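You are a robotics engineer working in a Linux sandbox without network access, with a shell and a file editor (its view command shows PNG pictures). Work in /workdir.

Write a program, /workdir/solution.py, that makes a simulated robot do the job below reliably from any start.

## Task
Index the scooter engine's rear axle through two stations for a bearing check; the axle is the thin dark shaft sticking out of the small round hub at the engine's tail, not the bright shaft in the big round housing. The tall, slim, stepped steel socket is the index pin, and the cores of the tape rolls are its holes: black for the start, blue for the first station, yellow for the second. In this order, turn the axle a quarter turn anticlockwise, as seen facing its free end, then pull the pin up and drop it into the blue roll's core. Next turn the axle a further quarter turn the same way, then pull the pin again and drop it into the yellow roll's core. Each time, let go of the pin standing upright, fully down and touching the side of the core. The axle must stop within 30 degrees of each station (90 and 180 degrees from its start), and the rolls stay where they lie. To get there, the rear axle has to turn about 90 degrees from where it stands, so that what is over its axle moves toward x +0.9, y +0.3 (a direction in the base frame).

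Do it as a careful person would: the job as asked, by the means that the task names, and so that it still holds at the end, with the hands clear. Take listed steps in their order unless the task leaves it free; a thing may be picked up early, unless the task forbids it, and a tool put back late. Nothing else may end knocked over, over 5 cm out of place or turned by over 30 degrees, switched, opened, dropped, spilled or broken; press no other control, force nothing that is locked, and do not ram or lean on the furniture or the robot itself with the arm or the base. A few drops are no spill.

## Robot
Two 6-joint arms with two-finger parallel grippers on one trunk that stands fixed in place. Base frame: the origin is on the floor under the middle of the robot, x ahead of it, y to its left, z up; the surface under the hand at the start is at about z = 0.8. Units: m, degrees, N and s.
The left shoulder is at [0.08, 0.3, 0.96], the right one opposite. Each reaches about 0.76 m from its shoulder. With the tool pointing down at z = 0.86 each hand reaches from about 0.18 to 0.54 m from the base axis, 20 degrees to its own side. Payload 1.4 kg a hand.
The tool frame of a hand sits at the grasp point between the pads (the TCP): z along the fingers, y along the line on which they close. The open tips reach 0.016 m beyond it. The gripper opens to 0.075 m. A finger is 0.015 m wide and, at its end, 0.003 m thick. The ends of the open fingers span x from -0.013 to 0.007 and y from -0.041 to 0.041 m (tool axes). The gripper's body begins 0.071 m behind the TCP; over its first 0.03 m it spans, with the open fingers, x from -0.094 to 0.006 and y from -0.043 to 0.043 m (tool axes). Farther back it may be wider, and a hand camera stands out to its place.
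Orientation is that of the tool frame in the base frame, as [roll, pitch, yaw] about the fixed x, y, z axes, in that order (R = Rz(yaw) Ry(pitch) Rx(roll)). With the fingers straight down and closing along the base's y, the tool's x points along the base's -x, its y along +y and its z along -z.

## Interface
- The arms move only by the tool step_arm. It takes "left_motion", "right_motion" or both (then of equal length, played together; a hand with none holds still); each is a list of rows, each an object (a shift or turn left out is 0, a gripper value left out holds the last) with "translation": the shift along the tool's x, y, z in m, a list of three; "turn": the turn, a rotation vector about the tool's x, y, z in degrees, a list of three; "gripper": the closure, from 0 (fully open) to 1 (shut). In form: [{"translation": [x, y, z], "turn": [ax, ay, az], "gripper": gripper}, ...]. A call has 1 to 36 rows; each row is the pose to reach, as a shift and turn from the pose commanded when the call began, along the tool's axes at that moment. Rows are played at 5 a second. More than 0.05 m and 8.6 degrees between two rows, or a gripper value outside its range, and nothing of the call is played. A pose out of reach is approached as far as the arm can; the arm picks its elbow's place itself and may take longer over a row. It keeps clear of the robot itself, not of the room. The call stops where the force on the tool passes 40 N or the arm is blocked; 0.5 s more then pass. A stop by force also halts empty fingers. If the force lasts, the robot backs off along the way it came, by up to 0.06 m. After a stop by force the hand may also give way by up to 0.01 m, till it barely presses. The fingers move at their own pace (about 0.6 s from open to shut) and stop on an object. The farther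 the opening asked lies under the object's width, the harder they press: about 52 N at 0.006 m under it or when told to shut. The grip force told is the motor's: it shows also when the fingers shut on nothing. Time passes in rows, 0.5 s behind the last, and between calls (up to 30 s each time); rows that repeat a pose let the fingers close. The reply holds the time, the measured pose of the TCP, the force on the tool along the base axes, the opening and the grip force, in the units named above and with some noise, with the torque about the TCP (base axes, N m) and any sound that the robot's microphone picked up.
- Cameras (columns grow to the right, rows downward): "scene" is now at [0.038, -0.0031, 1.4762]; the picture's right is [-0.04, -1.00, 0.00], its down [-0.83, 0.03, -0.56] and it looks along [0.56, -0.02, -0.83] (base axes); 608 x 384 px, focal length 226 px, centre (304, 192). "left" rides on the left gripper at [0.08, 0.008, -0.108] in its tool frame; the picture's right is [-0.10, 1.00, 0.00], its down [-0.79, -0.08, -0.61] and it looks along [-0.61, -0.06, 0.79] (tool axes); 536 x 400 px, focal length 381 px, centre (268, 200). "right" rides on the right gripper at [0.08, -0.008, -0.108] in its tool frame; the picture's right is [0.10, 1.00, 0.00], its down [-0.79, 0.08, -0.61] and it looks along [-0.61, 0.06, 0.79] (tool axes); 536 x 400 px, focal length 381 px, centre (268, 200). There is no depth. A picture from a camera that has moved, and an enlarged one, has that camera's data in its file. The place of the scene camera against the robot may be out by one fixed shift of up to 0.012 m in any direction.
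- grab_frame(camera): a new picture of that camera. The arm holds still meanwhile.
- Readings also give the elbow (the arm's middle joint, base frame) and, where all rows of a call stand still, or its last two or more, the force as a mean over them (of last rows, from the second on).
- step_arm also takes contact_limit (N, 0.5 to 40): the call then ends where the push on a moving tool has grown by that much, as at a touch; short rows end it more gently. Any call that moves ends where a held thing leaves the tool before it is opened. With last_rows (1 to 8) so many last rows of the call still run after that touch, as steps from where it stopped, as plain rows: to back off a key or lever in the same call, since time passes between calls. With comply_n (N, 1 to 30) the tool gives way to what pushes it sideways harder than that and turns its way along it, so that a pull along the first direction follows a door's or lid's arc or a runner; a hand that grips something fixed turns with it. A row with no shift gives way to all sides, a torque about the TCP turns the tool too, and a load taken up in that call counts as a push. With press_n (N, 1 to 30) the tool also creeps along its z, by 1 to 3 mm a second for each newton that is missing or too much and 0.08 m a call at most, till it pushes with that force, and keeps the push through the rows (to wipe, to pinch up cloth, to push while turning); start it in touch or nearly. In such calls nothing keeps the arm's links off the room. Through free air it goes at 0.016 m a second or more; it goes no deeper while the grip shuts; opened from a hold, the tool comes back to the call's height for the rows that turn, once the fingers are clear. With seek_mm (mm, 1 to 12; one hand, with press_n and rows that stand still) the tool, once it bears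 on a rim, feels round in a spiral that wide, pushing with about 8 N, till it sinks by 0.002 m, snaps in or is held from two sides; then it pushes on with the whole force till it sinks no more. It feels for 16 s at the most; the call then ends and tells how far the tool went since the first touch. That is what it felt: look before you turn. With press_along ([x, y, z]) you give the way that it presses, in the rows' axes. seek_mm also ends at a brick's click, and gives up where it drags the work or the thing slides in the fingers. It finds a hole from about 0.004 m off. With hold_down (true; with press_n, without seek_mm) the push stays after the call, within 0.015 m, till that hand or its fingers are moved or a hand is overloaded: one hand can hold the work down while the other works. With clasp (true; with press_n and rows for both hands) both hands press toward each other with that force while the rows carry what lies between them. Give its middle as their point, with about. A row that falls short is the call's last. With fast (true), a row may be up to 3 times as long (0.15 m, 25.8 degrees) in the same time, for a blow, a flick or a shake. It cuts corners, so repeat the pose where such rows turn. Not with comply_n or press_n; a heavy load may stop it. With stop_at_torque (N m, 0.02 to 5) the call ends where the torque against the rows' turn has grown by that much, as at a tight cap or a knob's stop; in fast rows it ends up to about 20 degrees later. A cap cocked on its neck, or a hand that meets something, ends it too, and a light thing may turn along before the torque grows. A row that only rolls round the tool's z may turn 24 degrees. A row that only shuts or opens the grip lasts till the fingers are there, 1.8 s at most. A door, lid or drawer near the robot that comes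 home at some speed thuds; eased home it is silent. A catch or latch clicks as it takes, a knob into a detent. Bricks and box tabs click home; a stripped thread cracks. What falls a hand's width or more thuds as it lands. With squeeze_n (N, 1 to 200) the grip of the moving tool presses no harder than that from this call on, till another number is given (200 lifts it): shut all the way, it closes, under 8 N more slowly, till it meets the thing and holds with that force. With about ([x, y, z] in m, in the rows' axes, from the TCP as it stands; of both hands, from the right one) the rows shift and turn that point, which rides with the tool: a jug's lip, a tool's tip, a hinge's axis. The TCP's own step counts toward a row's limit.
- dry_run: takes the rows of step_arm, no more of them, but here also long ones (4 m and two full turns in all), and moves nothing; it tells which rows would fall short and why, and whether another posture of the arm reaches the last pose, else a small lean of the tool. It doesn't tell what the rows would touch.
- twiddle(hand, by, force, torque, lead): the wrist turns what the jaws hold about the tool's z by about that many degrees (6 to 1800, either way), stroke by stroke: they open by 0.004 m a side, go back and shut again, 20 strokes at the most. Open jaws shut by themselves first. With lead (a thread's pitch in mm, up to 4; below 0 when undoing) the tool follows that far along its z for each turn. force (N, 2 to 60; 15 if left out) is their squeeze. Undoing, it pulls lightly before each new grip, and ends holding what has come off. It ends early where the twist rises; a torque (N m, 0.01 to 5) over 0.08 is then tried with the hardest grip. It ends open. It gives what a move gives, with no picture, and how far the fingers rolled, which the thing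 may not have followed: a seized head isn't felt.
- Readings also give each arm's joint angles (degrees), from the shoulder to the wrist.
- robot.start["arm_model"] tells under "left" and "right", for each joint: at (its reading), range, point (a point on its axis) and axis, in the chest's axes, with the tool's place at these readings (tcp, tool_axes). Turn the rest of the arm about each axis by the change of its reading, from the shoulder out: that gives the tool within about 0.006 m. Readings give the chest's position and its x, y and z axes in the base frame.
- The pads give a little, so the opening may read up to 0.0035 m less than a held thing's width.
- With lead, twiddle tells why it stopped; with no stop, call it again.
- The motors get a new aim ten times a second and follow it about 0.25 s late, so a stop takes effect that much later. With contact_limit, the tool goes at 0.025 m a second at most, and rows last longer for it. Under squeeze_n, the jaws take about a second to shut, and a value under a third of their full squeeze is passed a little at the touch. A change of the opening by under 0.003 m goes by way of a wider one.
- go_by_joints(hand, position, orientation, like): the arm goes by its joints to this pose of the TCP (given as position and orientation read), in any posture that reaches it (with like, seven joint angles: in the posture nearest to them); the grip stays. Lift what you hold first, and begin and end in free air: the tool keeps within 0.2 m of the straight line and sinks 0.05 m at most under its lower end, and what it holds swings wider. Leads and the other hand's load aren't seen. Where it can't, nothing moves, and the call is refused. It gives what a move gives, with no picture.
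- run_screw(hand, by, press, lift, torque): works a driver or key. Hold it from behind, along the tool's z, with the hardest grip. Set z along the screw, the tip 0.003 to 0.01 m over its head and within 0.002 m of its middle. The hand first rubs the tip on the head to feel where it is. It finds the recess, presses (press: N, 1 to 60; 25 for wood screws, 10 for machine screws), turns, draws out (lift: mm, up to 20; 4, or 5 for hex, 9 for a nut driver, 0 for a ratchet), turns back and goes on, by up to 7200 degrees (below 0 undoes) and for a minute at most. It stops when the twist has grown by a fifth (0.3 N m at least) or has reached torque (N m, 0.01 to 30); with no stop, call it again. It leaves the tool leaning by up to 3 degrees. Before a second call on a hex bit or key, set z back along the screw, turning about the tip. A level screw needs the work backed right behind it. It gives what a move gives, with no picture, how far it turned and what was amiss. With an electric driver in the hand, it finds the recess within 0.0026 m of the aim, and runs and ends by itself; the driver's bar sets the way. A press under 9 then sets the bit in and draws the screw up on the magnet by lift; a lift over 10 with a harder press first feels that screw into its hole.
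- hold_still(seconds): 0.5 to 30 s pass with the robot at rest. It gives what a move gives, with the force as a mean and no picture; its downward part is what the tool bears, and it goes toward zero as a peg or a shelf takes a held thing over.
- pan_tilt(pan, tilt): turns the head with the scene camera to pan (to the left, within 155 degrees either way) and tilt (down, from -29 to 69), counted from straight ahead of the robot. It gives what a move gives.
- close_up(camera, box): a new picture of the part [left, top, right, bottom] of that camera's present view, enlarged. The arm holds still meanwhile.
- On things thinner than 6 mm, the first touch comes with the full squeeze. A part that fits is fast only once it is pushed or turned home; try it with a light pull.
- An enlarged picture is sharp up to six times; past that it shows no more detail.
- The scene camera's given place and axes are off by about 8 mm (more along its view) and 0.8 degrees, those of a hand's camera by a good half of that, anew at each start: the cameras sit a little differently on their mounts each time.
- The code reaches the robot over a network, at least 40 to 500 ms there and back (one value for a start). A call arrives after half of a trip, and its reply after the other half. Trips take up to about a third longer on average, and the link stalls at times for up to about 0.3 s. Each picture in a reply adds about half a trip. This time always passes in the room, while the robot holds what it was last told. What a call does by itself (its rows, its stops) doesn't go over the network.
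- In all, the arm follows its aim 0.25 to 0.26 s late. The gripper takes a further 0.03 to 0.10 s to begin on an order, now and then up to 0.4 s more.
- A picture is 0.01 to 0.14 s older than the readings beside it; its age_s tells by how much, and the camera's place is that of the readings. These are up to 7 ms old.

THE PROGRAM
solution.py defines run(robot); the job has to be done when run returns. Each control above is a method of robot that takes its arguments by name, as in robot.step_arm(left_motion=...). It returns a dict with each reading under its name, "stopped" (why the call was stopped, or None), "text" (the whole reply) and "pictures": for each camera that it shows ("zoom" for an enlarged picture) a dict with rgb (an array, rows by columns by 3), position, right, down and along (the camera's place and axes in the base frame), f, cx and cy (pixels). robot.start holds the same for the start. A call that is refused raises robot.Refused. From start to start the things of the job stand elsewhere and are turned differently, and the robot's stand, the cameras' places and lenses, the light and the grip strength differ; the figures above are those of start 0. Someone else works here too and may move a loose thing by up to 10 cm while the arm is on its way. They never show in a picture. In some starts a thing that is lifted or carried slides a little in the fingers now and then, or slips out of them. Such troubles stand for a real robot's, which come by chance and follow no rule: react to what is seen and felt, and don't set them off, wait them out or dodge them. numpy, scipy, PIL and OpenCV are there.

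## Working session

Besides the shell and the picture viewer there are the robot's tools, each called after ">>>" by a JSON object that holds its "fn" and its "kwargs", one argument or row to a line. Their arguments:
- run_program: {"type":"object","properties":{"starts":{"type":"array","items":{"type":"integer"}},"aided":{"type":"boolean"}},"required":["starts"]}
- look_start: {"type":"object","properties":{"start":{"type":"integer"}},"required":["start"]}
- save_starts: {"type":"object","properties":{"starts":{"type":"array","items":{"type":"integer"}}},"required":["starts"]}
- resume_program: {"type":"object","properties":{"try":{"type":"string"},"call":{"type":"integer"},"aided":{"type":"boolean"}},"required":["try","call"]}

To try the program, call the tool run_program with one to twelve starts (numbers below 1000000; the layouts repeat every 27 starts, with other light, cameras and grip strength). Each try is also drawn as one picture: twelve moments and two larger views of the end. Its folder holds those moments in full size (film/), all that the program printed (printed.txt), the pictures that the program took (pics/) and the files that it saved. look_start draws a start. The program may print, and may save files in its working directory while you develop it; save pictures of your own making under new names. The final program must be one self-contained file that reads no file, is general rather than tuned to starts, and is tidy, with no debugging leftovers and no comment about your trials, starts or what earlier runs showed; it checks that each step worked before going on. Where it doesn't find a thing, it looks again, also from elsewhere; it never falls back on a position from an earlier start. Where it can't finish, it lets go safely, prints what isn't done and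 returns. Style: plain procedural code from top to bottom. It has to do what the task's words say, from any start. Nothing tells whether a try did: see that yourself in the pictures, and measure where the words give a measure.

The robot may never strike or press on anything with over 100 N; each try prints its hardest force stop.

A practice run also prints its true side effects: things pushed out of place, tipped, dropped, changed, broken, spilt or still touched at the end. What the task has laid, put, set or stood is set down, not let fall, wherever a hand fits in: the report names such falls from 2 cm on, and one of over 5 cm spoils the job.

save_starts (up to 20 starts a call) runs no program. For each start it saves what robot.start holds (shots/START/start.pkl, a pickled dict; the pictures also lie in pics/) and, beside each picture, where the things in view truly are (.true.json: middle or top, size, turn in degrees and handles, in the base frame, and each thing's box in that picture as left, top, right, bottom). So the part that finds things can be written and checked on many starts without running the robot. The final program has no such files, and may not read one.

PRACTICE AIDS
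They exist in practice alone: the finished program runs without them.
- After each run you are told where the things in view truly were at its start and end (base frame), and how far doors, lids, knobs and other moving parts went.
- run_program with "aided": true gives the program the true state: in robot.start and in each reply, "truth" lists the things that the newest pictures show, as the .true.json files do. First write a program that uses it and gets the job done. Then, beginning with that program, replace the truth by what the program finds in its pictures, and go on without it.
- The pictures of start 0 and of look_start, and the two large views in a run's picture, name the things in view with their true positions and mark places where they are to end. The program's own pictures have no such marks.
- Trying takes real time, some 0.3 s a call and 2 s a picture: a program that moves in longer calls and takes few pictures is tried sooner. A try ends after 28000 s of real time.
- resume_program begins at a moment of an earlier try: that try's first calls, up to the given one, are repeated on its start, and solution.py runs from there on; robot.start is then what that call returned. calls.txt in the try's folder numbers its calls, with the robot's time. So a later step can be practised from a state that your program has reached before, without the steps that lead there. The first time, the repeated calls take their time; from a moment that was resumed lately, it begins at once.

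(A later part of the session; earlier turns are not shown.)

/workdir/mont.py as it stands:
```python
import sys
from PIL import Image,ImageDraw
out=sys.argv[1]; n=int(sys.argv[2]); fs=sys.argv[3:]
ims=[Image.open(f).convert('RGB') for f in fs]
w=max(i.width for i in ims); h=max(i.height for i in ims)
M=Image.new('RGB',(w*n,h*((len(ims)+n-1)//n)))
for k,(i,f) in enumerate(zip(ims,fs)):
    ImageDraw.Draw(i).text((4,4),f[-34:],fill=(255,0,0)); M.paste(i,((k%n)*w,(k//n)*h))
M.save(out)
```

>>> {"fn": "run_program", "kwargs": {
  "starts": [0,4,2,1,7,9,5,3,15,11,13,10],
  "aided": true
}}

```text
start 0: the program ran to its end; ended at 8 s after 10 calls; force stops 0; side effects: none; picture: runs/010_start0/film.png
truly, at the start (base frame, m): rear axle middle [0.758, -0.287, 0.909], turned to 0.0 degrees (shut 0.0, open 360.0); deep socket middle [0.45, 0.05, 0.84], turned -90.0 degrees; insulating tape middle [0.345, -0.037, 0.809], turned -49.0 degrees; insulating tape middle [0.378, -0.164, 0.809], turned 148.0 degrees; centre stand middle [0.412, -0.456, 0.905], turned to -0.0 degrees (shut 85.0, open 0.0); long string of old sealant middle [0.504, -0.453, 0.802]; short string of old sealant middle [0.511, -0.448, 0.802]; grey hose middle [0.584, -0.208, 0.844]; gearbox cover middle [0.597, 0.339, 0.807], turned -86.0 degrees; water pump pliers middle [0.631, -0.434, 0.809], turned -90.0 degrees; insulating tape middle [0.45, 0.05, 0.809], turned -90.0 degrees; pliers handle middle [0.628, -0.418, 0.81], turned to -0.0 degrees (shut -3.0, open 28.0); grease brush middle [0.63, 0.14, 0.808], turned 2.0 degrees; battery pack middle [0.65, 0.45, 0.822], turned -90.0 degrees; piston middle [0.67, 0.19, 0.823], turned -70.0 degrees; scooter engine middle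 [0.631, -0.476, 1.034], turned -161.0 degrees
truly, at the end (base frame, m): rear axle middle [0.758, -0.287, 0.909], turned to 0.0 degrees (shut 0.0, open 360.0); deep socket middle [0.45, 0.05, 0.84], turned -90.0 degrees; insulating tape middle [0.345, -0.037, 0.809], turned -49.0 degrees; insulating tape middle [0.378, -0.164, 0.809], turned 148.0 degrees; crankshaft middle [0.514, -0.378, 1.063], turned to 0.0 degrees (shut 0.0, open 360.0); centre stand middle [0.412, -0.456, 0.905], turned to -0.0 degrees (shut 85.0, open 0.0); long string of old sealant middle [0.504, -0.453, 0.802]; grey hose middle [0.584, -0.208, 0.844]; scooter engine middle [0.631, -0.476, 1.034], turned -161.0 degrees; insulating tape middle [0.45, 0.05, 0.809], turned -90.0 degrees; gearbox cover middle [0.597, 0.339, 0.807], turned -86.0 degrees; water pump pliers middle [0.631, -0.434, 0.809], turned -90.0 degrees; lighter middle [0.329, -0.637, 0.834], turned -165.0 degrees; pliers handle middle [0.628, -0.418, 0.81], turned to -0.0 degrees (shut -3.0, open 28.0); grease brush middle [0.63, 0.14, 0.808], turned 2.0 degrees; battery pack middle [0.65, 0.45, 0.822], turned -90.0 degrees
truly, parts that move: rear axle turns from 0 (shut) to 360 (open) degrees: 0 at the start, 0 to 0 on the way, 0 at the end; centre stand turns from 85 (shut) to 0 (open) degrees: -0 at the start, -0 to -0 on the way, -0 at the end; pliers handle turns from -3 (shut) to 28 (open) degrees: -0 at the start, -0 to -0 on the way, -0 at the end; engine spark plug turns from 0 (shut) to 360 (open) degrees: 0 at the start, 0 to 0 on the way, 0 at the end; crankshaft turns from 0 (shut) to 360 (open) degrees: 0 at the start, 0 to 0 on the way, 0 at the end
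left [-2.7  1.6 -4.2] 1.0
right [-1.8  0.7 -0.6] 0.9736842105263158
rest     t 2.3 None ANG 0.0 off [0.3 0.4 3.9] [-0.3  0.6 -0.1] F [0.3, -0.8, -1.5] gap 0.075 0.1
rest     t 4.4 None ANG 0.0 off [-1.2 -0.1  3.2] [ 0.1  0.3 -0.1] F [-0.5, 0.5, -1.9] gap 0.075 0.0
left (array([-0.0028,  0.0017, -0.0042]), np.float64(0.9210526315789473))
right (array([-0.0019,  0.0011, -0.0003]), np.float64(0.75))

start 4: the program ran to its end; ended at 8 s after 10 calls; force stops 0; side effects: none; picture: runs/010_start4/film.png
truly, at the start (base frame, m): rear axle middle [0.758, -0.387, 0.909], turned to 0.0 degrees (shut 0.0, open 360.0); deep socket middle [0.45, -0.05, 0.84], turned -90.0 degrees; insulating tape middle [0.353, -0.15, 0.809], turned 175.0 degrees; insulating tape middle [0.376, -0.257, 0.809], turned -133.0 degrees; grey hose middle [0.584, -0.308, 0.844]; battery pack latch middle [0.595, 0.35, 0.831], turned to -0.0 degrees (shut 0.0, open 14.0); gearbox cover middle [0.597, 0.239, 0.807], turned -86.0 degrees; centre stand middle [0.412, -0.556, 0.905], turned to -0.0 degrees (shut 85.0, open 0.0); battery pack middle [0.65, 0.35, 0.822], turned -90.0 degrees; insulating tape middle [0.45, -0.05, 0.809], turned -90.0 degrees; crankshaft middle [0.514, -0.478, 1.063], turned to 0.0 degrees (shut 0.0, open 360.0); blue rag middle [0.616, 0.458, 0.803], its own corners [[0.544, 0.514, 0.803], [0.564, 0.386, 0.803], [0.69, 0.402, 0.805], [0.671, 0.53, 0.804]], 100% lying open; long string of old sealant middle [0.504, -0.553, 0.802]; water pump pliers middle [0.631, -0.534, 0.809], turned -90.0 degrees; pliers handle middle [0.628, -0.518, 0.81], turned to -0.0 degrees (shut -3.0, open 28.0); new spark plug middle [0.59, 0.547, 0.81], turned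 -82.0 degrees
truly, at the end (base frame, m): rear axle middle [0.758, -0.387, 0.909], turned to 0.0 degrees (shut 0.0, open 360.0); deep socket middle [0.45, -0.05, 0.84], turned -90.0 degrees; insulating tape middle [0.353, -0.15, 0.809], turned 175.0 degrees; insulating tape middle [0.376, -0.257, 0.809], turned -133.0 degrees; centre stand middle [0.412, -0.556, 0.905], turned to -0.0 degrees (shut 85.0, open 0.0); crankcase bolt middle [0.539, -0.496, 1.154], turned -161.0 degrees; grey hose middle [0.584, -0.308, 0.844]; crankcase bolt middle [0.535, -0.532, 1.182], turned -161.0 degrees; battery pack latch middle [0.595, 0.35, 0.831], turned to -0.0 degrees (shut 0.0, open 14.0); insulating tape middle [0.45, -0.05, 0.809], turned -90.0 degrees; gearbox cover middle [0.597, 0.239, 0.807], turned -86.0 degrees; long string of old sealant middle [0.504, -0.553, 0.802]; short string of old sealant middle [0.511, -0.548, 0.802]; battery pack middle [0.65, 0.35, 0.822], turned -90.0 degrees; scooter engine middle [0.631, -0.576, 1.034], turned -161.0 degrees; blue rag middle [0.616, 0.458, 0.803], its own corners [[0.544, 0.514, 0.803], [0.564, 0.386, 0.803], [0.69, 0.402, 0.805], [0.671, 0.53, 0.804]], 100% lying open
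truly, parts that move: rear axle turns from 0 (shut) to 360 (open) degrees: 0 at the start, 0 to 0 on the way, 0 at the end; battery pack latch turns from 0 (shut) to 14 (open) degrees: -0 at the start, -0 to -0 on the way, -0 at the end; centre stand turns from 85 (shut) to 0 (open) degrees: -0 at the start, -0 to -0 on the way, -0 at the end; crankshaft turns from 0 (shut) to 360 (open) degrees: 0 at the start, 0 to 0 on the way, 0 at the end; pliers handle turns from -3 (shut) to 28 (open) degrees: -0 at the start, -0 to -0 on the way, -0 at the end
left [-0.2 -4.7 -4.3] 1.0
right [-4.  -3.3  2.3] 1.0
rest     t 2.2 None ANG 0.0 off [ 1.9 -0.3  4.5] [-0.3  0.6  0.3] F [-3.0, 0.0, -4.2] gap 0.0749 0.0
rest     t 4.3 None ANG 0.0 off [1.3 0.2 3.9] [-0.3  0.6 -0.1] F [-0.4, -1.0, -2.2] gap 0.0749 0.1
left (array([-0.0005, -0.004 , -0.0046]), np.float64(1.0))
right (array([-0.0041, -0.0029,  0.0022]), np.float64(0.9473684210526315))

start 2: the program ran to its end; ended at 7 s after 10 calls; force stops 0; side effects: none; picture: runs/010_start2/film.png
truly, at the start (base frame, m): rear axle middle [0.758, -0.187, 0.909], turned to 0.0 degrees (shut 0.0, open 360.0); deep socket middle [0.45, 0.15, 0.84], turned -90.0 degrees; insulating tape middle [0.378, 0.02, 0.809], turned -2.0 degrees; insulating tape middle [0.361, -0.092, 0.809], turned 110.0 degrees; centre stand middle [0.412, -0.356, 0.905], turned to -0.0 degrees (shut 85.0, open 0.0); insulating tape middle [0.45, 0.15, 0.809], turned -90.0 degrees; long string of old sealant middle [0.504, -0.353, 0.802]; short string of old sealant middle [0.511, -0.348, 0.802]; grey hose middle [0.584, -0.108, 0.844]; water pump pliers middle [0.631, -0.334, 0.809], turned -90.0 degrees; grease brush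 middle [0.63, 0.24, 0.808], turned 2.0 degrees; gearbox cover middle [0.597, 0.439, 0.807], turned -86.0 degrees; pliers handle middle [0.628, -0.318, 0.81], turned to -0.0 degrees (shut -3.0, open 28.0); piston middle [0.67, 0.29, 0.823], turned -70.0 degrees; crankcase bolt middle [0.502, -0.307, 1.145], turned -161.0 degrees; scooter engine middle [0.631, -0.376, 1.034], turned -161.0 degrees
truly, at the end (base frame, m): rear axle middle [0.758, -0.187, 0.909], turned to 0.0 degrees (shut 0.0, open 360.0); deep socket middle [0.45, 0.15, 0.84], turned -90.0 degrees; insulating tape middle [0.378, 0.02, 0.809], turned -2.0 degrees; insulating tape middle [0.361, -0.092, 0.809], turned 110.0 degrees; centre stand middle [0.412, -0.356, 0.905], turned to -0.0 degrees (shut 85.0, open 0.0); crankshaft middle [0.514, -0.278, 1.063], turned to 0.0 degrees (shut 0.0, open 360.0); crankcase bolt middle [0.535, -0.332, 1.182], turned -161.0 degrees; insulating tape middle [0.45, 0.15, 0.809], turned -90.0 degrees; long string of old sealant middle [0.504, -0.353, 0.802]; short string of old sealant middle [0.511, -0.348, 0.802]; scooter engine middle [0.631, -0.376, 1.034], turned -161.0 degrees; grey hose middle [0.584, -0.108, 0.844]; water pump pliers middle [0.631, -0.334, 0.809], turned -90.0 degrees; grease brush middle [0.63, 0.24, 0.808], turned 2.0 degrees; gearbox cover middle [0.597, 0.439, 0.807], turned -86.0 degrees; pliers handle middle [0.628, -0.318, 0.81], turned to -0.0 degrees (shut -3.0, open 28.0)
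truly, parts that move: rear axle turns from 0 (shut) to 360 (open) degrees: 0 at the start, 0 to 0 on the way, 0 at the end; centre stand turns from 85 (shut) to 0 (open) degrees: -0 at the start, -0 to -0 on the way, -0 at the end; pliers handle turns from -3 (shut) to 28 (open) degrees: -0 at the start, -0 to -0 on the way, -0 at the end; engine spark plug turns from 0 (shut) to 360 (open) degrees: 0 at the start, 0 to 0 on the way, 0 at the end; crankshaft turns from 0 (shut) to 360 (open) degrees: 0 at the start, 0 to 0 on the way, 0 at the end
left [ 4.   3.5 -2. ] 1.0
right [ 3.3 -1.7 -4.3] 1.0
rest     t 2.3 None ANG 0.0 off [ 0.2 -0.5  4. ] [0.1 0.7 0.2] F [2.0, 0.4, -0.9] gap 0.075 0.1
rest     t 4.3 None ANG 0.0 off [ 0.4 -0.5  3.3] [0.  0.6 0.6] F [0.8, -1.4, -1.5] gap 0.075 0.1
left (array([ 0.0039,  0.0036, -0.0025]), np.float64(0.9736842105263158))
right (array([ 0.0033, -0.0016, -0.0045]), np.float64(0.881578947368421))

start 1: the program ran to its end; ended at 6 s after 8 calls; force stops 0; side effects: none; picture: runs/010_start1/film.png
truly, at the start (base frame, m): rear axle middle [0.708, -0.087, 0.909], turned to 0.0 degrees (shut 0.0, open 360.0); deep socket middle [0.4, 0.25, 0.84], turned -90.0 degrees; insulating tape middle [0.344, 0.126, 0.809], turned -45.0 degrees; insulating tape middle [0.356, 0.014, 0.809], turned 30.0 degrees; lighter flint wheel middle [0.276, -0.437, 0.865], turned to -0.0 degrees (shut 0.0, open 360.0); lighter gas key middle [0.271, -0.439, 0.859], slid to -0.0 (shut 0.0, open 0.003); lighter middle [0.279, -0.437, 0.834], turned -165.0 degrees; clear box lid middle [0.331, -0.603, 0.854], turned to 69.0 degrees (shut 0.0, open 170.0); engine spark plug middle [0.354, -0.296, 1.173], turned to 0.0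 degrees (shut 0.0, open 360.0); insulating tape middle [0.4, 0.25, 0.809], turned -90.0 degrees; centre stand middle [0.362, -0.256, 0.905], turned to -0.0 degrees (shut 85.0, open 0.0); ratchet middle [0.388, -0.522, 0.811], turned 129.0 degrees; clear plastic box middle [0.313, -0.62, 0.811], turned 132.0 degrees; crankcase bolt middle [0.406, -0.233, 1.082], turned -161.0 degrees; ratchet socket middle [0.447, -0.565, 0.811], turned to 0.0 degrees (shut 0.0, open 360.0); grease brush middle [0.58, 0.34, 0.808], turned 2.0 degrees
truly, at the end (base frame, m): rear axle middle [0.708, -0.087, 0.909], turned to 0.0 degrees (shut 0.0, open 360.0); deep socket middle [0.4, 0.25, 0.84], turned -90.0 degrees; insulating tape middle [0.344, 0.126, 0.809], turned -45.0 degrees; insulating tape middle [0.356, 0.014, 0.809], turned 30.0 degrees; lighter flint wheel middle [0.276, -0.437, 0.865], turned to -0.0 degrees (shut 0.0, open 360.0); lighter gas key middle [0.271, -0.439, 0.859], slid to -0.0 (shut 0.0, open 0.003); lighter middle [0.279, -0.437, 0.834], turned -165.0 degrees; clear box lid middle [0.331, -0.603, 0.854], turned to 69.0 degrees (shut 0.0, open 170.0); engine spark plug middle [0.354, -0.296, 1.173], turned to 0.0 degrees (shut 0.0, open 360.0); insulating tape middle [0.4, 0.25, 0.809], turned -90.0 degrees; centre stand middle [0.362, -0.256, 0.905], turned to -0.0 degrees (shut 85.0, open 0.0); ratchet middle [0.388, -0.522, 0.811], turned 129.0 degrees; clear plastic box middle [0.313, -0.62, 0.811], turned 132.0 degrees; ratchet socket middle [0.447, -0.565, 0.811], turned to 0.0 degrees (shut 0.0, open 360.0); grease brush middle [0.58, 0.34, 0.808], turned 2.0 degrees; crankcase bolt middle [0.452, -0.207, 1.145], turned -161.0 degrees
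truly, parts that move: rear axle turns from 0 (shut) to 360 (open) degrees: 0 at the start, 0 to 0 on the way, 0 at the end; lighter flint wheel turns from 0 (shut) to 360 (open) degrees: -0 at the start, -0 to -0 on the way, -0 at the end; lighter gas key slides from 0 (shut) to 3 (open) mm: -0 at the start, -0 to -0 on the way, -0 at the end; clear box lid turns from 0 (shut) to 170 (open) degrees: 69 at the start, 69 to 69 on the way, 69 at the end; engine spark plug turns from 0 (shut) to 360 (open) degrees: 0 at the start, 0 to 0 on the way, 0 at the end; centre stand turns from 85 (shut) to 0 (open) degrees: -0 at the start, -0 to -0 on the way, -0 at the end; ratchet socket turns from 0 (shut) to 360 (open) degrees: 0 at the start, 0 to 0 on the way, 0 at the end
left [-1.4 -0.2 -6.7] 0.9868421052631579
right [ 1.  -0.1  3.6] 0.9078947368421053
rest     t 0.0 None ANG 0.0 off [0. 0. 0.] [0. 0. 0.] F [0.3, 0.6, -0.2] gap 0.075 0.0
rest     t 0.0 None ANG 0.0 off [0. 0. 0.] [0. 0. 0.] F [0.1, 0.7, 0.3] gap 0.075 0.1
left (array([-0.0014, -0.0003, -0.0067]), np.float64(0.9868421052631579))
right (array([ 0.001 , -0.0002,  0.0035]), np.float64(0.9078947368421053))

start 7: the program ran to its end; ended at 2 s after 8 calls; force stops 0; side effects: none; picture: runs/010_start7/film.png
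truly, at the start (base frame, m): rear axle middle [0.708, -0.137, 0.909], turned to 0.0 degrees (shut 0.0, open 360.0); deep socket middle [0.4, 0.2, 0.84], turned -90.0 degrees; insulating tape middle [0.362, 0.073, 0.809], turned 34.0 degrees; insulating tape middle [0.304, -0.049, 0.809], turned -174.0 degrees; lighter flint wheel middle [0.276, -0.487, 0.865], turned to -0.0 degrees (shut 0.0, open 360.0); lighter gas key middle [0.271, -0.489, 0.859], slid to -0.0 (shut 0.0, open 0.003); lighter middle [0.279, -0.487, 0.834], turned -165.0 degrees; engine spark plug middle [0.354, -0.346, 1.173], turned to 0.0 degrees (shut 0.0, open 360.0); centre stand middle [0.362, -0.306, 0.905], turned to -0.0 degrees (shut 85.0, open 0.0); insulating tape middle [0.4, 0.2, 0.809], turned -90.0 degrees; clear box lid middle [0.331, -0.653, 0.854], turned to 69.0 degrees (shut 0.0, open 170.0); ratchet middle [0.388, -0.572, 0.811], turned 129.0 degrees; clear plastic box middle [0.313, -0.67, 0.811], turned 132.0 degrees; crankshaft middle [0.464, -0.228, 1.063], turned to 0.0 degrees (shut 0.0, open 360.0); ratchet reversing lever middle [0.424, -0.63, 0.81], turned to 25.0 degrees (shut -25.0, open 25.0); grease brush middle [0.58, 0.29, 0.808], turned 2.0 degrees
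truly, at the end (base frame, m): rear axle middle [0.708, -0.137, 0.909], turned to 0.0 degrees (shut 0.0, open 360.0); deep socket middle [0.4, 0.2, 0.84], turned -90.0 degrees; insulating tape middle [0.362, 0.073, 0.809], turned 34.0 degrees; insulating tape middle [0.304, -0.049, 0.809], turned -174.0 degrees; lighter flint wheel middle [0.276, -0.487, 0.865], turned to -0.0 degrees (shut 0.0, open 360.0); lighter gas key middle [0.271, -0.489, 0.859], slid to -0.0 (shut 0.0, open 0.003); lighter middle [0.279, -0.487, 0.834], turned -165.0 degrees; engine spark plug middle [0.354, -0.346, 1.173], turned to 0.0 degrees (shut 0.0, open 360.0); centre stand middle [0.362, -0.306, 0.905], turned to -0.0 degrees (shut 85.0, open 0.0); insulating tape middle [0.4, 0.2, 0.809], turned -90.0 degrees; clear box lid middle [0.331, -0.653, 0.854], turned to 69.0 degrees (shut 0.0, open 170.0); ratchet middle [0.388, -0.572, 0.811], turned 129.0 degrees; clear plastic box middle [0.313, -0.67, 0.811], turned 132.0 degrees; crankshaft middle [0.464, -0.228, 1.063], turned to 0.0 degrees (shut 0.0, open 360.0); ratchet reversing lever middle [0.424, -0.63, 0.81], turned to 25.0 degrees (shut -25.0, open 25.0); ratchet socket middle [0.447, -0.615, 0.811], turned to 0.0 degrees (shut 0.0, open 360.0)
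truly, parts that move: rear axle turns from 0 (shut) to 360 (open) degrees: 0 at the start, 0 to 0 on the way, 0 at the end; lighter flint wheel turns from 0 (shut) to 360 (open) degrees: -0 at the start, -0 to -0 on the way, -0 at the end; lighter gas key slides from 0 (shut) to 3 (open) mm: -0 at the start, -0 to -0 on the way, -0 at the end; engine spark plug turns from 0 (shut) to 360 (open) degrees: 0 at the start, 0 to 0 on the way, 0 at the end; centre stand turns from 85 (shut) to 0 (open) degrees: -0 at the start, -0 to -0 on the way, -0 at the end; clear box lid turns from 0 (shut) to 170 (open) degrees: 69 at the start, 69 to 69 on the way, 69 at the end; crankshaft turns from 0 (shut) to 360 (open) degrees: 0 at the start, 0 to 0 on the way, 0 at the end; ratchet reversing lever turns from -25 (shut) to 25 (open) degrees: 25 at the start, 25 to 25 on the way, 25 at the end
left [ 3.7  0.5 -1.6] 0.9736842105263158
right [ 5.2 -6.2 -6. ] 0.868421052631579
rest     t 0.0 None ANG 0.0 off [0. 0. 0.] [0. 0. 0.] F [-0.5, -0.2, -0.6] gap 0.075 0.0
rest     t 0.0 None ANG 0.0 off [0. 0. 0.] [0. 0. 0.] F [-0.2, 0.6, 0.1] gap 0.075 0.1
left (array([ 0.0037,  0.0006, -0.0014]), np.float64(0.9736842105263158))
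right (array([ 0.0052, -0.0062, -0.006 ]), np.float64(0.8552631578947368))

start 9: the program ran to its end; ended at 7 s after 10 calls; force stops 0; side effects: none; picture: runs/010_start9/film.png
truly, at the start (base frame, m): rear axle middle [0.708, -0.187, 0.909], turned to 0.0 degrees (shut 0.0, open 360.0); deep socket middle [0.4, 0.15, 0.84], turned -90.0 degrees; insulating tape middle [0.344, 0.048, 0.809], turned 134.0 degrees; insulating tape middle [0.375, -0.064, 0.809], turned -4.0 degrees; centre stand middle [0.362, -0.356, 0.905], turned to -0.0 degrees (shut 85.0, open 0.0); insulating tape middle [0.4, 0.15, 0.809], turned -90.0 degrees; short string of old sealant middle [0.461, -0.348, 0.802]; long string of old sealant middle [0.454, -0.353, 0.802]; grey hose middle [0.534, -0.108, 0.844]; grease brush middle [0.58, 0.24, 0.808], turned 2.0 degrees; water pump pliers middle [0.581, -0.334, 0.809], turned -90.0 degrees; gearbox cover middle [0.547, 0.439, 0.807], turned -86.0 degrees; pliers handle middle [0.578, -0.318, 0.81], turned to -0.0 degrees (shut -3.0, open 28.0); piston middle [0.62, 0.29, 0.823], turned -70.0 degrees; scooter engine middle [0.581, -0.376, 1.034], turned -161.0 degrees; carburettor float bowl middle [0.65, 0.37, 0.813], turned -78.0 degrees
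truly, at the end (base frame, m): rear axle middle [0.708, -0.187, 0.909], turned to 0.0 degrees (shut 0.0, open 360.0); deep socket middle [0.4, 0.15, 0.84], turned -90.0 degrees; insulating tape middle [0.344, 0.048, 0.809], turned 134.0 degrees; insulating tape middle [0.375, -0.064, 0.809], turned -4.0 degrees; crankcase bolt middle [0.406, -0.333, 1.082], turned -161.0 degrees; crankshaft middle [0.464, -0.278, 1.063], turned to 0.0 degrees (shut 0.0, open 360.0); centre stand middle [0.362, -0.356, 0.905], turned to -0.0 degrees (shut 85.0, open 0.0); insulating tape middle [0.4, 0.15, 0.809], turned -90.0 degrees; long string of old sealant middle [0.454, -0.353, 0.802]; scooter engine middle [0.581, -0.376, 1.034], turned -161.0 degrees; grey hose middle [0.534, -0.108, 0.844]; water pump pliers middle [0.581, -0.334, 0.809], turned -90.0 degrees; grease brush middle [0.58, 0.24, 0.808], turned 2.0 degrees; lighter middle [0.279, -0.537, 0.834], turned -165.0 degrees; gearbox cover middle [0.547, 0.439, 0.807], turned -86.0 degrees; pliers handle middle [0.578, -0.318, 0.81], turned to -0.0 degrees (shut -3.0, open 28.0)
truly, parts that move: rear axle turns from 0 (shut) to 360 (open) degrees: 0 at the start, 0 to 0 on the way, 0 at the end; centre stand turns from 85 (shut) to 0 (open) degrees: -0 at the start, -0 to -0 on the way, -0 at the end; pliers handle turns from -3 (shut) to 28 (open) degrees: -0 at the start, -0 to -0 on the way, -0 at the end; engine spark plug turns from 0 (shut) to 360 (open) degrees: 0 at the start, 0 to 0 on the way, 0 at the end; crankshaft turns from 0 (shut) to 360 (open) degrees: 0 at the start, 0 to 0 on the way, 0 at the end
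left [ 4.4 -0.  -3.3] 1.0
right [-3.5  2.4  5.1] 0.8947368421052632
rest     t 2.2 None ANG 0.0 off [-0.1  0.3  3.3] [-0.2  0.6  0.1] F [2.6, 0.0, 0.7] gap 0.075 0.0
rest     t 4.3 None ANG 0.0 off [-0.6  0.6  3.2] [-0.1  0.7  0.7] F [1.0, 0.4, -0.2] gap 0.075 0.1
left (array([ 0.0043,  0.0001, -0.0032]), np.float64(0.9736842105263158))
right (array([-0.0042,  0.0022,  0.0053]), np.float64(0.8552631578947368))

start 5: the program ran to its end; ended at 9 s after 10 calls; force stops 0; side effects: none; picture: runs/010_start5/film.png
truly, at the start (base frame, m): rear axle middle [0.708, -0.237, 0.909], turned to 0.0 degrees (shut 0.0, open 360.0); deep socket middle [0.4, 0.1, 0.84], turned -90.0 degrees; insulating tape middle [0.356, -0.01, 0.809], turned -53.0 degrees; insulating tape middle [0.291, -0.122, 0.809], turned 176.0 degrees; grey hose middle [0.534, -0.158, 0.844]; centre stand middle [0.362, -0.406, 0.905], turned to -0.0 degrees (shut 85.0, open 0.0); gearbox cover middle [0.547, 0.389, 0.807], turned -86.0 degrees; long string of old sealant middle [0.454, -0.403, 0.802]; insulating tape middle [0.4, 0.1, 0.809], turned -90.0 degrees; grease brush middle [0.58, 0.19, 0.808], turned 2.0 degrees; water pump pliers middle [0.581, -0.384, 0.809], turned -90.0 degrees; piston middle [0.62, 0.24, 0.823], turned -70.0 degrees; pliers handle middle [0.578, -0.368, 0.81], turned to -0.0 degrees (shut -3.0, open 28.0); battery pack latch middle [0.545, 0.5, 0.831], turned to -0.0 degrees (shut 0.0, open 14.0); carburettor float bowl middle [0.65, 0.32, 0.813], turned -78.0 degrees; crankcase bolt middle [0.505, -0.341, 1.102], turned -161.0 degrees
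truly, at the end (base frame, m): rear axle middle [0.708, -0.237, 0.909], turned to 0.0 degrees (shut 0.0, open 360.0); deep socket middle [0.4, 0.1, 0.84], turned -90.0 degrees; insulating tape middle [0.356, -0.01, 0.809], turned -53.0 degrees; insulating tape middle [0.291, -0.122, 0.809], turned 176.0 degrees; crankshaft middle [0.464, -0.328, 1.063], turned to 0.0 degrees (shut 0.0, open 360.0); centre stand middle [0.362, -0.406, 0.905], turned to -0.0 degrees (shut 85.0, open 0.0); crankcase bolt middle [0.485, -0.382, 1.182], turned -161.0 degrees; insulating tape middle [0.4, 0.1, 0.809], turned -90.0 degrees; grey hose middle [0.534, -0.158, 0.844]; scooter engine middle [0.581, -0.426, 1.034], turned -161.0 degrees; gearbox cover middle [0.547, 0.389, 0.807], turned -86.0 degrees; water pump pliers middle [0.581, -0.384, 0.809], turned -90.0 degrees; grease brush middle [0.58, 0.19, 0.808], turned 2.0 degrees; battery pack latch middle [0.545, 0.5, 0.831], turned to -0.0 degrees (shut 0.0, open 14.0); pliers handle middle [0.578, -0.368, 0.81], turned to -0.0 degrees (shut -3.0, open 28.0); piston middle [0.62, 0.24, 0.823], turned -70.0 degrees
truly, parts that move: rear axle turns from 0 (shut) to 360 (open) degrees: 0 at the start, 0 to 0 on the way, 0 at the end; centre stand turns from 85 (shut) to 0 (open) degrees: -0 at the start, -0 to -0 on the way, -0 at the end; pliers handle turns from -3 (shut) to 28 (open) degrees: -0 at the start, -0 to -0 on the way, -0 at the end; battery pack latch turns from 0 (shut) to 14 (open) degrees: -0 at the start, -0 to -0 on the way, -0 at the end; engine spark plug turns from 0 (shut) to 360 (open) degrees: 0 at the start, 0 to 0 on the way, 0 at the end; crankshaft turns from 0 (shut) to 360 (open) degrees: 0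 at the start, 0 to 0 on the way, 0 at the end
left [-0.1  1.   3.6] 0.9868421052631579
right [-1.9  4.3  4.7] 0.8421052631578947
rest     t 2.3 None ANG 0.0 off [ 1.3 -0.5  3.4] [-0.1  0.6  0.3] F [2.9, 0.5, 0.2] gap 0.075 0.0
rest     t 4.5 None ANG 0.0 off [ 1.6 -1.9  4.2] [0.3 0.5 0.5] F [-4.6, -1.0, -4.6] gap 0.075 0.1
left (array([-0.0002,  0.0011,  0.0038]), np.float64(1.0))
right (array([-0.0025,  0.0046,  0.0052]), np.float64(0.9605263157894737))

start 3: the program ran to its end; ended at 8 s after 10 calls; force stops 0; side effects: none; picture: runs/010_start3/film.png
truly, at the start (base frame, m): rear axle middle [0.758, -0.287, 0.909], turned to 0.0 degrees (shut 0.0, open 360.0); deep socket middle [0.45, 0.05, 0.84], turned -90.0 degrees; insulating tape middle [0.355, -0.097, 0.809], turned -97.0 degrees; insulating tape middle [0.347, -0.198, 0.809], turned -52.0 degrees; centre stand middle [0.412, -0.456, 0.905], turned to -0.0 degrees (shut 85.0, open 0.0); long string of old sealant middle [0.504, -0.453, 0.802]; short string of old sealant middle [0.511, -0.448, 0.802]; grey hose middle [0.584, -0.208, 0.844]; gearbox cover middle [0.597, 0.339, 0.807], turned -86.0 degrees; water pump pliers middle [0.631, -0.434, 0.809], turned -90.0 degrees; insulating tape middle [0.45, 0.05, 0.809], turned -90.0 degrees; pliers handle middle [0.628, -0.418, 0.81], turned to -0.0 degrees (shut -3.0, open 28.0); crankcase bolt middle [0.555, -0.391, 1.102], turned -161.0 degrees; grease brush middle [0.63, 0.14, 0.808], turned 2.0 degrees; battery pack middle [0.65, 0.45, 0.822], turned -90.0 degrees; piston middle [0.67, 0.19, 0.823], turned -70.0 degrees
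truly, at the end (base frame, m): rear axle middle [0.758, -0.287, 0.909], turned to 0.0 degrees (shut 0.0, open 360.0); deep socket middle [0.45, 0.05, 0.84], turned -90.0 degrees; insulating tape middle [0.355, -0.097, 0.809], turned -97.0 degrees; insulating tape middle [0.347, -0.198, 0.809], turned -52.0 degrees; crankshaft middle [0.514, -0.378, 1.063], turned to 0.0 degrees (shut 0.0, open 360.0); centre stand middle [0.412, -0.456, 0.905], turned to -0.0 degrees (shut 85.0, open 0.0); crankcase bolt middle [0.539, -0.396, 1.154], turned -161.0 degrees; crankcase bolt middle [0.535, -0.432, 1.182], turned -161.0 degrees; long string of old sealant middle [0.504, -0.453, 0.802]; grey hose middle [0.584, -0.208, 0.844]; scooter engine middle [0.631, -0.476, 1.034], turned -161.0 degrees; insulating tape middle [0.45, 0.05, 0.809], turned -90.0 degrees; gearbox cover middle [0.597, 0.339, 0.807], turned -86.0 degrees; water pump pliers middle [0.631, -0.434, 0.809], turned -90.0 degrees; lighter middle [0.329, -0.637, 0.834], turned -165.0 degrees; pliers handle middle [0.628, -0.418, 0.81], turned to -0.0 degrees (shut -3.0, open 28.0)
truly, parts that move: rear axle turns from 0 (shut) to 360 (open) degrees: 0 at the start, 0 to 0 on the way, 0 at the end; centre stand turns from 85 (shut) to 0 (open) degrees: -0 at the start, -0 to -0 on the way, -0 at the end; pliers handle turns from -3 (shut) to 28 (open) degrees: -0 at the start, -0 to -0 on the way, -0 at the end; engine spark plug turns from 0 (shut) to 360 (open) degrees: 0 at the start, 0 to 0 on the way, 0 at the end; crankshaft turns from 0 (shut) to 360 (open) degrees: 0 at the start, 0 to 0 on the way, 0 at the end
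left [-3.7 -0.5  2.7] 1.0
right [-5.3 -1.5  1.5] 0.9868421052631579
rest     t 2.2 None ANG 0.0 off [ 0.8 -0.2  5. ] [-0.1  0.8  0.2] F [0.9, 0.2, -2.8] gap 0.075 0.1
rest     t 4.4 None ANG 0.0 off [ 1.2 -0.6  2.9] [ 0.1  0.3 -0.2] F [-1.4, 0.5, -1.9] gap 0.075 0.0
left (array([-0.004 , -0.0003,  0.0026]), np.float64(0.9342105263157895))
right (array([-0.0056, -0.0014,  0.0013]), np.float64(0.8026315789473685))

start 15: the program ran to its end; ended at 8 s after 10 calls; force stops 0; side effects: none; picture: runs/010_start15/film.png
truly, at the start (base frame, m): rear axle middle [0.758, -0.187, 0.909], turned to 0.0 degrees (shut 0.0, open 360.0); deep socket middle [0.45, 0.15, 0.84], turned -90.0 degrees; insulating tape middle [0.361, 0.046, 0.809], turned -27.0 degrees; insulating tape middle [0.381, -0.074, 0.809], turned 103.0 degrees; centre stand middle [0.412, -0.356, 0.905], turned to -0.0 degrees (shut 85.0, open 0.0); insulating tape middle [0.45, 0.15, 0.809], turned -90.0 degrees; long string of old sealant middle [0.504, -0.353, 0.802]; grey hose middle [0.584, -0.108, 0.844]; water pump pliers middle [0.631, -0.334, 0.809], turned -90.0 degrees; grease brush middle [0.63, 0.24, 0.808], turned 2.0 degrees; gearbox cover middle [0.597, 0.439, 0.807], turned -86.0 degrees; pliers handle middle [0.628, -0.318, 0.81], turned to -0.0 degrees (shut -3.0, open 28.0); piston middle [0.67, 0.29, 0.823], turned -70.0 degrees; scooter engine middle [0.631, -0.376, 1.034], turned -161.0 degrees; carburettor float bowl middle [0.7, 0.37, 0.813], turned -78.0 degrees; engine spark plug middle [0.404, -0.396, 1.173], turned to 0.0 degrees (shut 0.0, open 360.0)
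truly, at the end (base frame, m): rear axle middle [0.758, -0.187, 0.909], turned to 0.0 degrees (shut 0.0, open 360.0); deep socket middle [0.45, 0.15, 0.84], turned -90.0 degrees; insulating tape middle [0.361, 0.046, 0.809], turned -27.0 degrees; insulating tape middle [0.381, -0.074, 0.809], turned 103.0 degrees; centre stand middle [0.412, -0.356, 0.905], turned to -0.0 degrees (shut 85.0, open 0.0); crankshaft middle [0.514, -0.278, 1.063], turned to 0.0 degrees (shut 0.0, open 360.0); crankcase bolt middle [0.535, -0.332, 1.182], turned -161.0 degrees; insulating tape middle [0.45, 0.15, 0.809], turned -90.0 degrees; long string of old sealant middle [0.504, -0.353, 0.802]; short string of old sealant middle [0.511, -0.348, 0.802]; scooter engine middle [0.631, -0.376, 1.034], turned -161.0 degrees; lighter middle [0.329, -0.537, 0.834], turned -165.0 degrees; grey hose middle [0.584, -0.108, 0.844]; water pump pliers middle [0.631, -0.334, 0.809], turned -90.0 degrees; gearbox cover middle [0.597, 0.439, 0.807], turned -86.0 degrees; grease brush middle [0.63, 0.24, 0.808], turned 2.0 degrees
truly, parts that move: rear axle turns from 0 (shut) to 360 (open) degrees: 0 at the start, 0 to 0 on the way, 0 at the end; centre stand turns from 85 (shut) to 0 (open) degrees: -0 at the start, -0 to -0 on the way, -0 at the end; pliers handle turns from -3 (shut) to 28 (open) degrees: -0 at the start, -0 to -0 on the way, -0 at the end; engine spark plug turns from 0 (shut) to 360 (open) degrees: 0 at the start, 0 to 0 on the way, 0 at the end; crankshaft turns from 0 (shut) to 360 (open) degrees: 0 at the start, 0 to 0 on the way, 0 at the end
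left [ 4.3  2.3 -0.6] 1.0
right [-1.5 -5.2  7.9] 0.9736842105263158
rest     t 2.2 None ANG 0.0 off [-0.8 -0.2  3.4] [0.  0.4 0.3] F [-0.9, -0.2, -3.2] gap 0.0749 0.1
rest     t 4.3 None ANG 0.0 off [1.  2.4 3.7] [-0.2  0.6  0.6] F [-1.4, -1.8, -3.3] gap 0.0749 0.1
left (array([ 0.0041,  0.0023, -0.0001]), np.float64(0.9342105263157895))
right (array([-0.0016, -0.0048,  0.0074]), np.float64(0.8026315789473685))

start 11: the program ran to its end; ended at 2 s after 8 calls; force stops 0; side effects: none; picture: runs/010_start11/film.png
truly, at the start (base frame, m): rear axle middle [0.708, -0.087, 0.909], turned to 0.0 degrees (shut 0.0, open 360.0); deep socket middle [0.4, 0.25, 0.84], turned -90.0 degrees; insulating tape middle [0.362, 0.097, 0.809], turned 116.0 degrees; insulating tape middle [0.36, -0.008, 0.809], turned -27.0 degrees; lighter flint wheel middle [0.276, -0.437, 0.865], turned to -0.0 degrees (shut 0.0, open 360.0); lighter gas key middle [0.271, -0.439, 0.859], slid to -0.0 (shut 0.0, open 0.003); lighter middle [0.279, -0.437, 0.834], turned -165.0 degrees; engine spark plug middle [0.354, -0.296, 1.173], turned to 0.0 degrees (shut 0.0, open 360.0); insulating tape middle [0.4, 0.25, 0.809], turned -90.0 degrees; clear box lid middle [0.331, -0.603, 0.854], turned to 69.0 degrees (shut 0.0, open 170.0); centre stand middle [0.362, -0.256, 0.905], turned to -0.0 degrees (shut 85.0, open 0.0); ratchet middle [0.388, -0.522, 0.811], turned 129.0 degrees; clear plastic box middle [0.313, -0.62, 0.811], turned 132.0 degrees; ratchet socket middle [0.447, -0.565, 0.811], turned to 0.0 degrees (shut 0.0, open 360.0); impact driver middle [0.391, -0.75, 0.928], turned 103.0 degrees; grease brush middle [0.58, 0.34, 0.808], turned 2.0 degrees
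truly, at the end (base frame, m): rear axle middle [0.708, -0.087, 0.909], turned to 0.0 degrees (shut 0.0, open 360.0); deep socket middle [0.4, 0.25, 0.84], turned -90.0 degrees; insulating tape middle [0.362, 0.097, 0.809], turned 116.0 degrees; insulating tape middle [0.36, -0.008, 0.809], turned -27.0 degrees; lighter flint wheel middle [0.276, -0.437, 0.865], turned to -0.0 degrees (shut 0.0, open 360.0); lighter gas key middle [0.271, -0.439, 0.859], slid to -0.0 (shut 0.0, open 0.003); lighter middle [0.279, -0.437, 0.834], turned -165.0 degrees; engine spark plug middle [0.354, -0.296, 1.173], turned to 0.0 degrees (shut 0.0, open 360.0); insulating tape middle [0.4, 0.25, 0.809], turned -90.0 degrees; clear box lid middle [0.331, -0.603, 0.854], turned to 69.0 degrees (shut 0.0, open 170.0); centre stand middle [0.362, -0.256, 0.905], turned to -0.0 degrees (shut 85.0, open 0.0); ratchet middle [0.388, -0.522, 0.811], turned 129.0 degrees; clear plastic box middle [0.313, -0.62, 0.811], turned 132.0 degrees; ratchet socket middle [0.447, -0.565, 0.811], turned to 0.0 degrees (shut 0.0, open 360.0); impact driver middle [0.391, -0.75, 0.928], turned 103.0 degrees; grease brush middle [0.58, 0.34, 0.808], turned 2.0 degrees
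truly, parts that move: rear axle turns from 0 (shut) to 360 (open) degrees: 0 at the start, 0 to 0 on the way, 0 at the end; lighter flint wheel turns from 0 (shut) to 360 (open) degrees: -0 at the start, -0 to -0 on the way, -0 at the end; lighter gas key slides from 0 (shut) to 3 (open) mm: -0 at the start, -0 to -0 on the way, -0 at the end; engine spark plug turns from 0 (shut) to 360 (open) degrees: 0 at the start, 0 to 0 on the way, 0 at the end; clear box lid turns from 0 (shut) to 170 (open) degrees: 69 at the start, 69 to 69 on the way, 69 at the end; centre stand turns from 85 (shut) to 0 (open) degrees: -0 at the start, -0 to -0 on the way, -0 at the end; ratchet socket turns from 0 (shut) to 360 (open) degrees: 0 at the start, 0 to 0 on the way, 0 at the end
left [ 0.1  4.9 -0.9] 1.0
right [ 2.8  1.8 -3. ] 0.8947368421052632
rest     t 0.0 None ANG 0.0 off [0. 0. 0.] [0. 0. 0.] F [0.3, 0.3, -0.2] gap 0.0751 0.1
rest     t 0.0 None ANG 0.0 off [0. 0. 0.] [0. 0. 0.] F [0.0, -0.8, 0.7] gap 0.0751 0.1
left (array([ 0.    ,  0.005 , -0.0008]), np.float64(1.0))
right (array([ 0.0028,  0.0019, -0.003 ]), np.float64(0.8947368421052632))

start 13: the program ran to its end; ended at 4 s after 8 calls; force stops 0; side effects: none; picture: runs/010_start13/film.png
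truly, at the start (base frame, m): rear axle middle [0.708, -0.137, 0.909], turned to 0.0 degrees (shut 0.0, open 360.0); deep socket middle [0.4, 0.2, 0.84], turned -90.0 degrees; insulating tape middle [0.425, 0.047, 0.809], turned -84.0 degrees; insulating tape middle [0.346, -0.043, 0.809], turned -8.0 degrees; lighter flint wheel middle [0.276, -0.487, 0.865], turned to -0.0 degrees (shut 0.0, open 360.0); lighter gas key middle [0.271, -0.489, 0.859], slid to -0.0 (shut 0.0, open 0.003); lighter middle [0.279, -0.487, 0.834], turned -165.0 degrees; engine spark plug middle [0.354, -0.346, 1.173], turned to 0.0 degrees (shut 0.0, open 360.0); centre stand middle [0.362, -0.306, 0.905], turned to -0.0 degrees (shut 85.0, open 0.0); crankcase bolt middle [0.406, -0.283, 1.082], turned -161.0 degrees; insulating tape middle [0.4, 0.2, 0.809], turned -90.0 degrees; clear box lid middle [0.331, -0.653, 0.854], turned to 69.0 degrees (shut 0.0, open 170.0); ratchet middle [0.388, -0.572, 0.811], turned 129.0 degrees; crankcase bolt middle [0.452, -0.257, 1.145], turned -161.0 degrees; clear plastic box middle [0.313, -0.67, 0.811], turned 132.0 degrees; crankshaft middle [0.464, -0.228, 1.063], turned to 0.0 degrees (shut 0.0, open 360.0)
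truly, at the end (base frame, m): rear axle middle [0.708, -0.137, 0.909], turned to 0.0 degrees (shut 0.0, open 360.0); deep socket middle [0.4, 0.2, 0.84], turned -90.0 degrees; insulating tape middle [0.425, 0.047, 0.809], turned -84.0 degrees; insulating tape middle [0.346, -0.043, 0.809], turned -8.0 degrees; lighter flint wheel middle [0.276, -0.487, 0.865], turned to -0.0 degrees (shut 0.0, open 360.0); lighter gas key middle [0.271, -0.489, 0.859], slid to -0.0 (shut 0.0, open 0.003); lighter middle [0.279, -0.487, 0.834], turned -165.0 degrees; engine spark plug middle [0.354, -0.346, 1.173], turned to 0.0 degrees (shut 0.0, open 360.0); centre stand middle [0.362, -0.306, 0.905], turned to -0.0 degrees (shut 85.0, open 0.0); crankcase bolt middle [0.406, -0.283, 1.082], turned -161.0 degrees; insulating tape middle [0.4, 0.2, 0.809], turned -90.0 degrees; clear box lid middle [0.331, -0.653, 0.854], turned to 69.0 degrees (shut 0.0, open 170.0); ratchet middle [0.388, -0.572, 0.811], turned 129.0 degrees; crankcase bolt middle [0.452, -0.257, 1.145], turned -161.0 degrees; clear plastic box middle [0.313, -0.67, 0.811], turned 132.0 degrees; crankshaft middle [0.464, -0.228, 1.063], turned to 0.0 degrees (shut 0.0, open 360.0)
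truly, parts that move: rear axle turns from 0 (shut) to 360 (open) degrees: 0 at the start, 0 to 0 on the way, 0 at the end; lighter flint wheel turns from 0 (shut) to 360 (open) degrees: -0 at the start, -0 to -0 on the way, -0 at the end; lighter gas key slides from 0 (shut) to 3 (open) mm: -0 at the start, -0 to -0 on the way, -0 at the end; engine spark plug turns from 0 (shut) to 360 (open) degrees: 0 at the start, 0 to 0 on the way, 0 at the end; centre stand turns from 85 (shut) to 0 (open) degrees: -0 at the start, -0 to -0 on the way, -0 at the end; clear box lid turns from 0 (shut) to 170 (open) degrees: 69 at the start, 69 to 69 on the way, 69 at the end; crankshaft turns from 0 (shut) to 360 (open) degrees: 0 at the start, 0 to 0 on the way, 0 at the end
left [-0.1  2.7 -2.4] 0.9736842105263158
right [-9.  -0.3  6.9] 0.8552631578947368
rest     t 0.0 None ANG 0.0 off [0. 0. 0.] [0. 0. 0.] F [-0.1, 0.2, 0.2] gap 0.075 0.1
rest     t 0.0 None ANG 0.0 off [0. 0. 0.] [0. 0. 0.] F [-0.7, 0.3, 0.0] gap 0.075 0.1
left (array([-0.0001,  0.0027, -0.0024]), np.float64(0.9736842105263158))
right (array([-0.009 , -0.0003,  0.0069]), np.float64(0.8552631578947368))

start 10: the program ran to its end; ended at 8 s after 10 calls; force stops 0; side effects: none; picture: runs/010_start10/film.png
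truly, at the start (base frame, m): rear axle middle [0.708, -0.187, 0.909], turned to 0.0 degrees (shut 0.0, open 360.0); deep socket middle [0.4, 0.15, 0.84], turned -90.0 degrees; insulating tape middle [0.377, 0.056, 0.809], turned 38.0 degrees; insulating tape middle [0.299, -0.11, 0.809], turned -173.0 degrees; centre stand middle [0.362, -0.356, 0.905], turned to -0.0 degrees (shut 85.0, open 0.0); short string of old sealant middle [0.461, -0.348, 0.802]; insulating tape middle [0.4, 0.15, 0.809], turned -90.0 degrees; long string of old sealant middle [0.454, -0.353, 0.802]; grey hose middle [0.534, -0.108, 0.844]; grease brush middle [0.58, 0.24, 0.808], turned 2.0 degrees; water pump pliers middle [0.581, -0.334, 0.809], turned -90.0 degrees; gearbox cover middle [0.547, 0.439, 0.807], turned -86.0 degrees; pliers handle middle [0.578, -0.318, 0.81], turned to -0.0 degrees (shut -3.0, open 28.0); piston middle [0.62, 0.29, 0.823], turned -70.0 degrees; scooter engine middle [0.581, -0.376, 1.034], turned -161.0 degrees; carburettor float bowl middle [0.65, 0.37, 0.813], turned -78.0 degrees
truly, at the end (base frame, m): rear axle middle [0.708, -0.187, 0.909], turned to 0.0 degrees (shut 0.0, open 360.0); deep socket middle [0.4, 0.15, 0.84], turned -90.0 degrees; insulating tape middle [0.377, 0.056, 0.809], turned 38.0 degrees; insulating tape middle [0.299, -0.11, 0.809], turned -173.0 degrees; crankcase bolt middle [0.406, -0.333, 1.082], turned -161.0 degrees; crankshaft middle [0.464, -0.278, 1.063], turned to 0.0 degrees (shut 0.0, open 360.0); centre stand middle [0.362, -0.356, 0.905], turned to -0.0 degrees (shut 85.0, open 0.0); insulating tape middle [0.4, 0.15, 0.809], turned -90.0 degrees; long string of old sealant middle [0.454, -0.353, 0.802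]; scooter engine middle [0.581, -0.376, 1.034], turned -161.0 degrees; grey hose middle [0.534, -0.108, 0.844]; water pump pliers middle [0.581, -0.334, 0.809], turned -90.0 degrees; lighter middle [0.279, -0.537, 0.834], turned -165.0 degrees; grease brush middle [0.58, 0.24, 0.808], turned 2.0 degrees; gearbox cover middle [0.547, 0.439, 0.807], turned -86.0 degrees; pliers handle middle [0.578, -0.318, 0.81], turned to -0.0 degrees (shut -3.0, open 28.0)
truly, parts that move: rear axle turns from 0 (shut) to 360 (open) degrees: 0 at the start, 0 to 0 on the way, 0 at the end; centre stand turns from 85 (shut) to 0 (open) degrees: -0 at the start, -0 to -0 on the way, -0 at the end; pliers handle turns from -3 (shut) to 28 (open) degrees: -0 at the start, -0 to -0 on the way, -0 at the end; battery pack latch turns from 0 (shut) to 14 (open) degrees: -0 at the start, -0 to -0 on the way, -0 at the end; crankshaft turns from 0 (shut) to 360 (open) degrees: 0 at the start, 0 to 0 on the way, 0 at the end
left [-2.7 -0.7  2.7] 0.9868421052631579
right [-5.   6.6  1.3] 0.8157894736842105
rest     t 2.2 None ANG 0.0 off [ 0.4 -0.9  3. ] [-0.1  0.8  0.1] F [2.6, 0.1, -0.4] gap 0.075 0.0
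rest     t 4.6 None ANG 0.0 off [ 0.3 -0.5  3. ] [-0.   0.6  0.4] F [3.6, -0.1, 1.4] gap 0.075 0.1
left (array([-0.0029, -0.0006,  0.0028]), np.float64(0.9868421052631579))
right (array([-0.0015,  0.004 , -0.005 ]), np.float64(0.6052631578947368))
```

```bash
cd /workdir && ls runs/010_start0 runs/010_start0/pics && python mont.py my/a.png 3 $(for s in 0 4 2 1 7 9 5 3 15 11 13 10; do ls runs/010_start$s/pics/00[1-9]_scene.png; done)
```

```text
runs/010_start0:
calls.txt
film
film.png
pics
printed.txt
solution.py
truth.json

runs/010_start0/pics:
000_left.json
000_left.png
000_right.json
000_right.png
000_scene.json
000_scene.png
005_scene.json
005_scene.png
006_zoom.json
006_zoom.png
007_zoom.json
007_zoom.png
008_zoom.json
008_zoom.png
009_zoom.json
009_zoom.png
010_left.json
010_left.png
011_right.json
011_right.png
```

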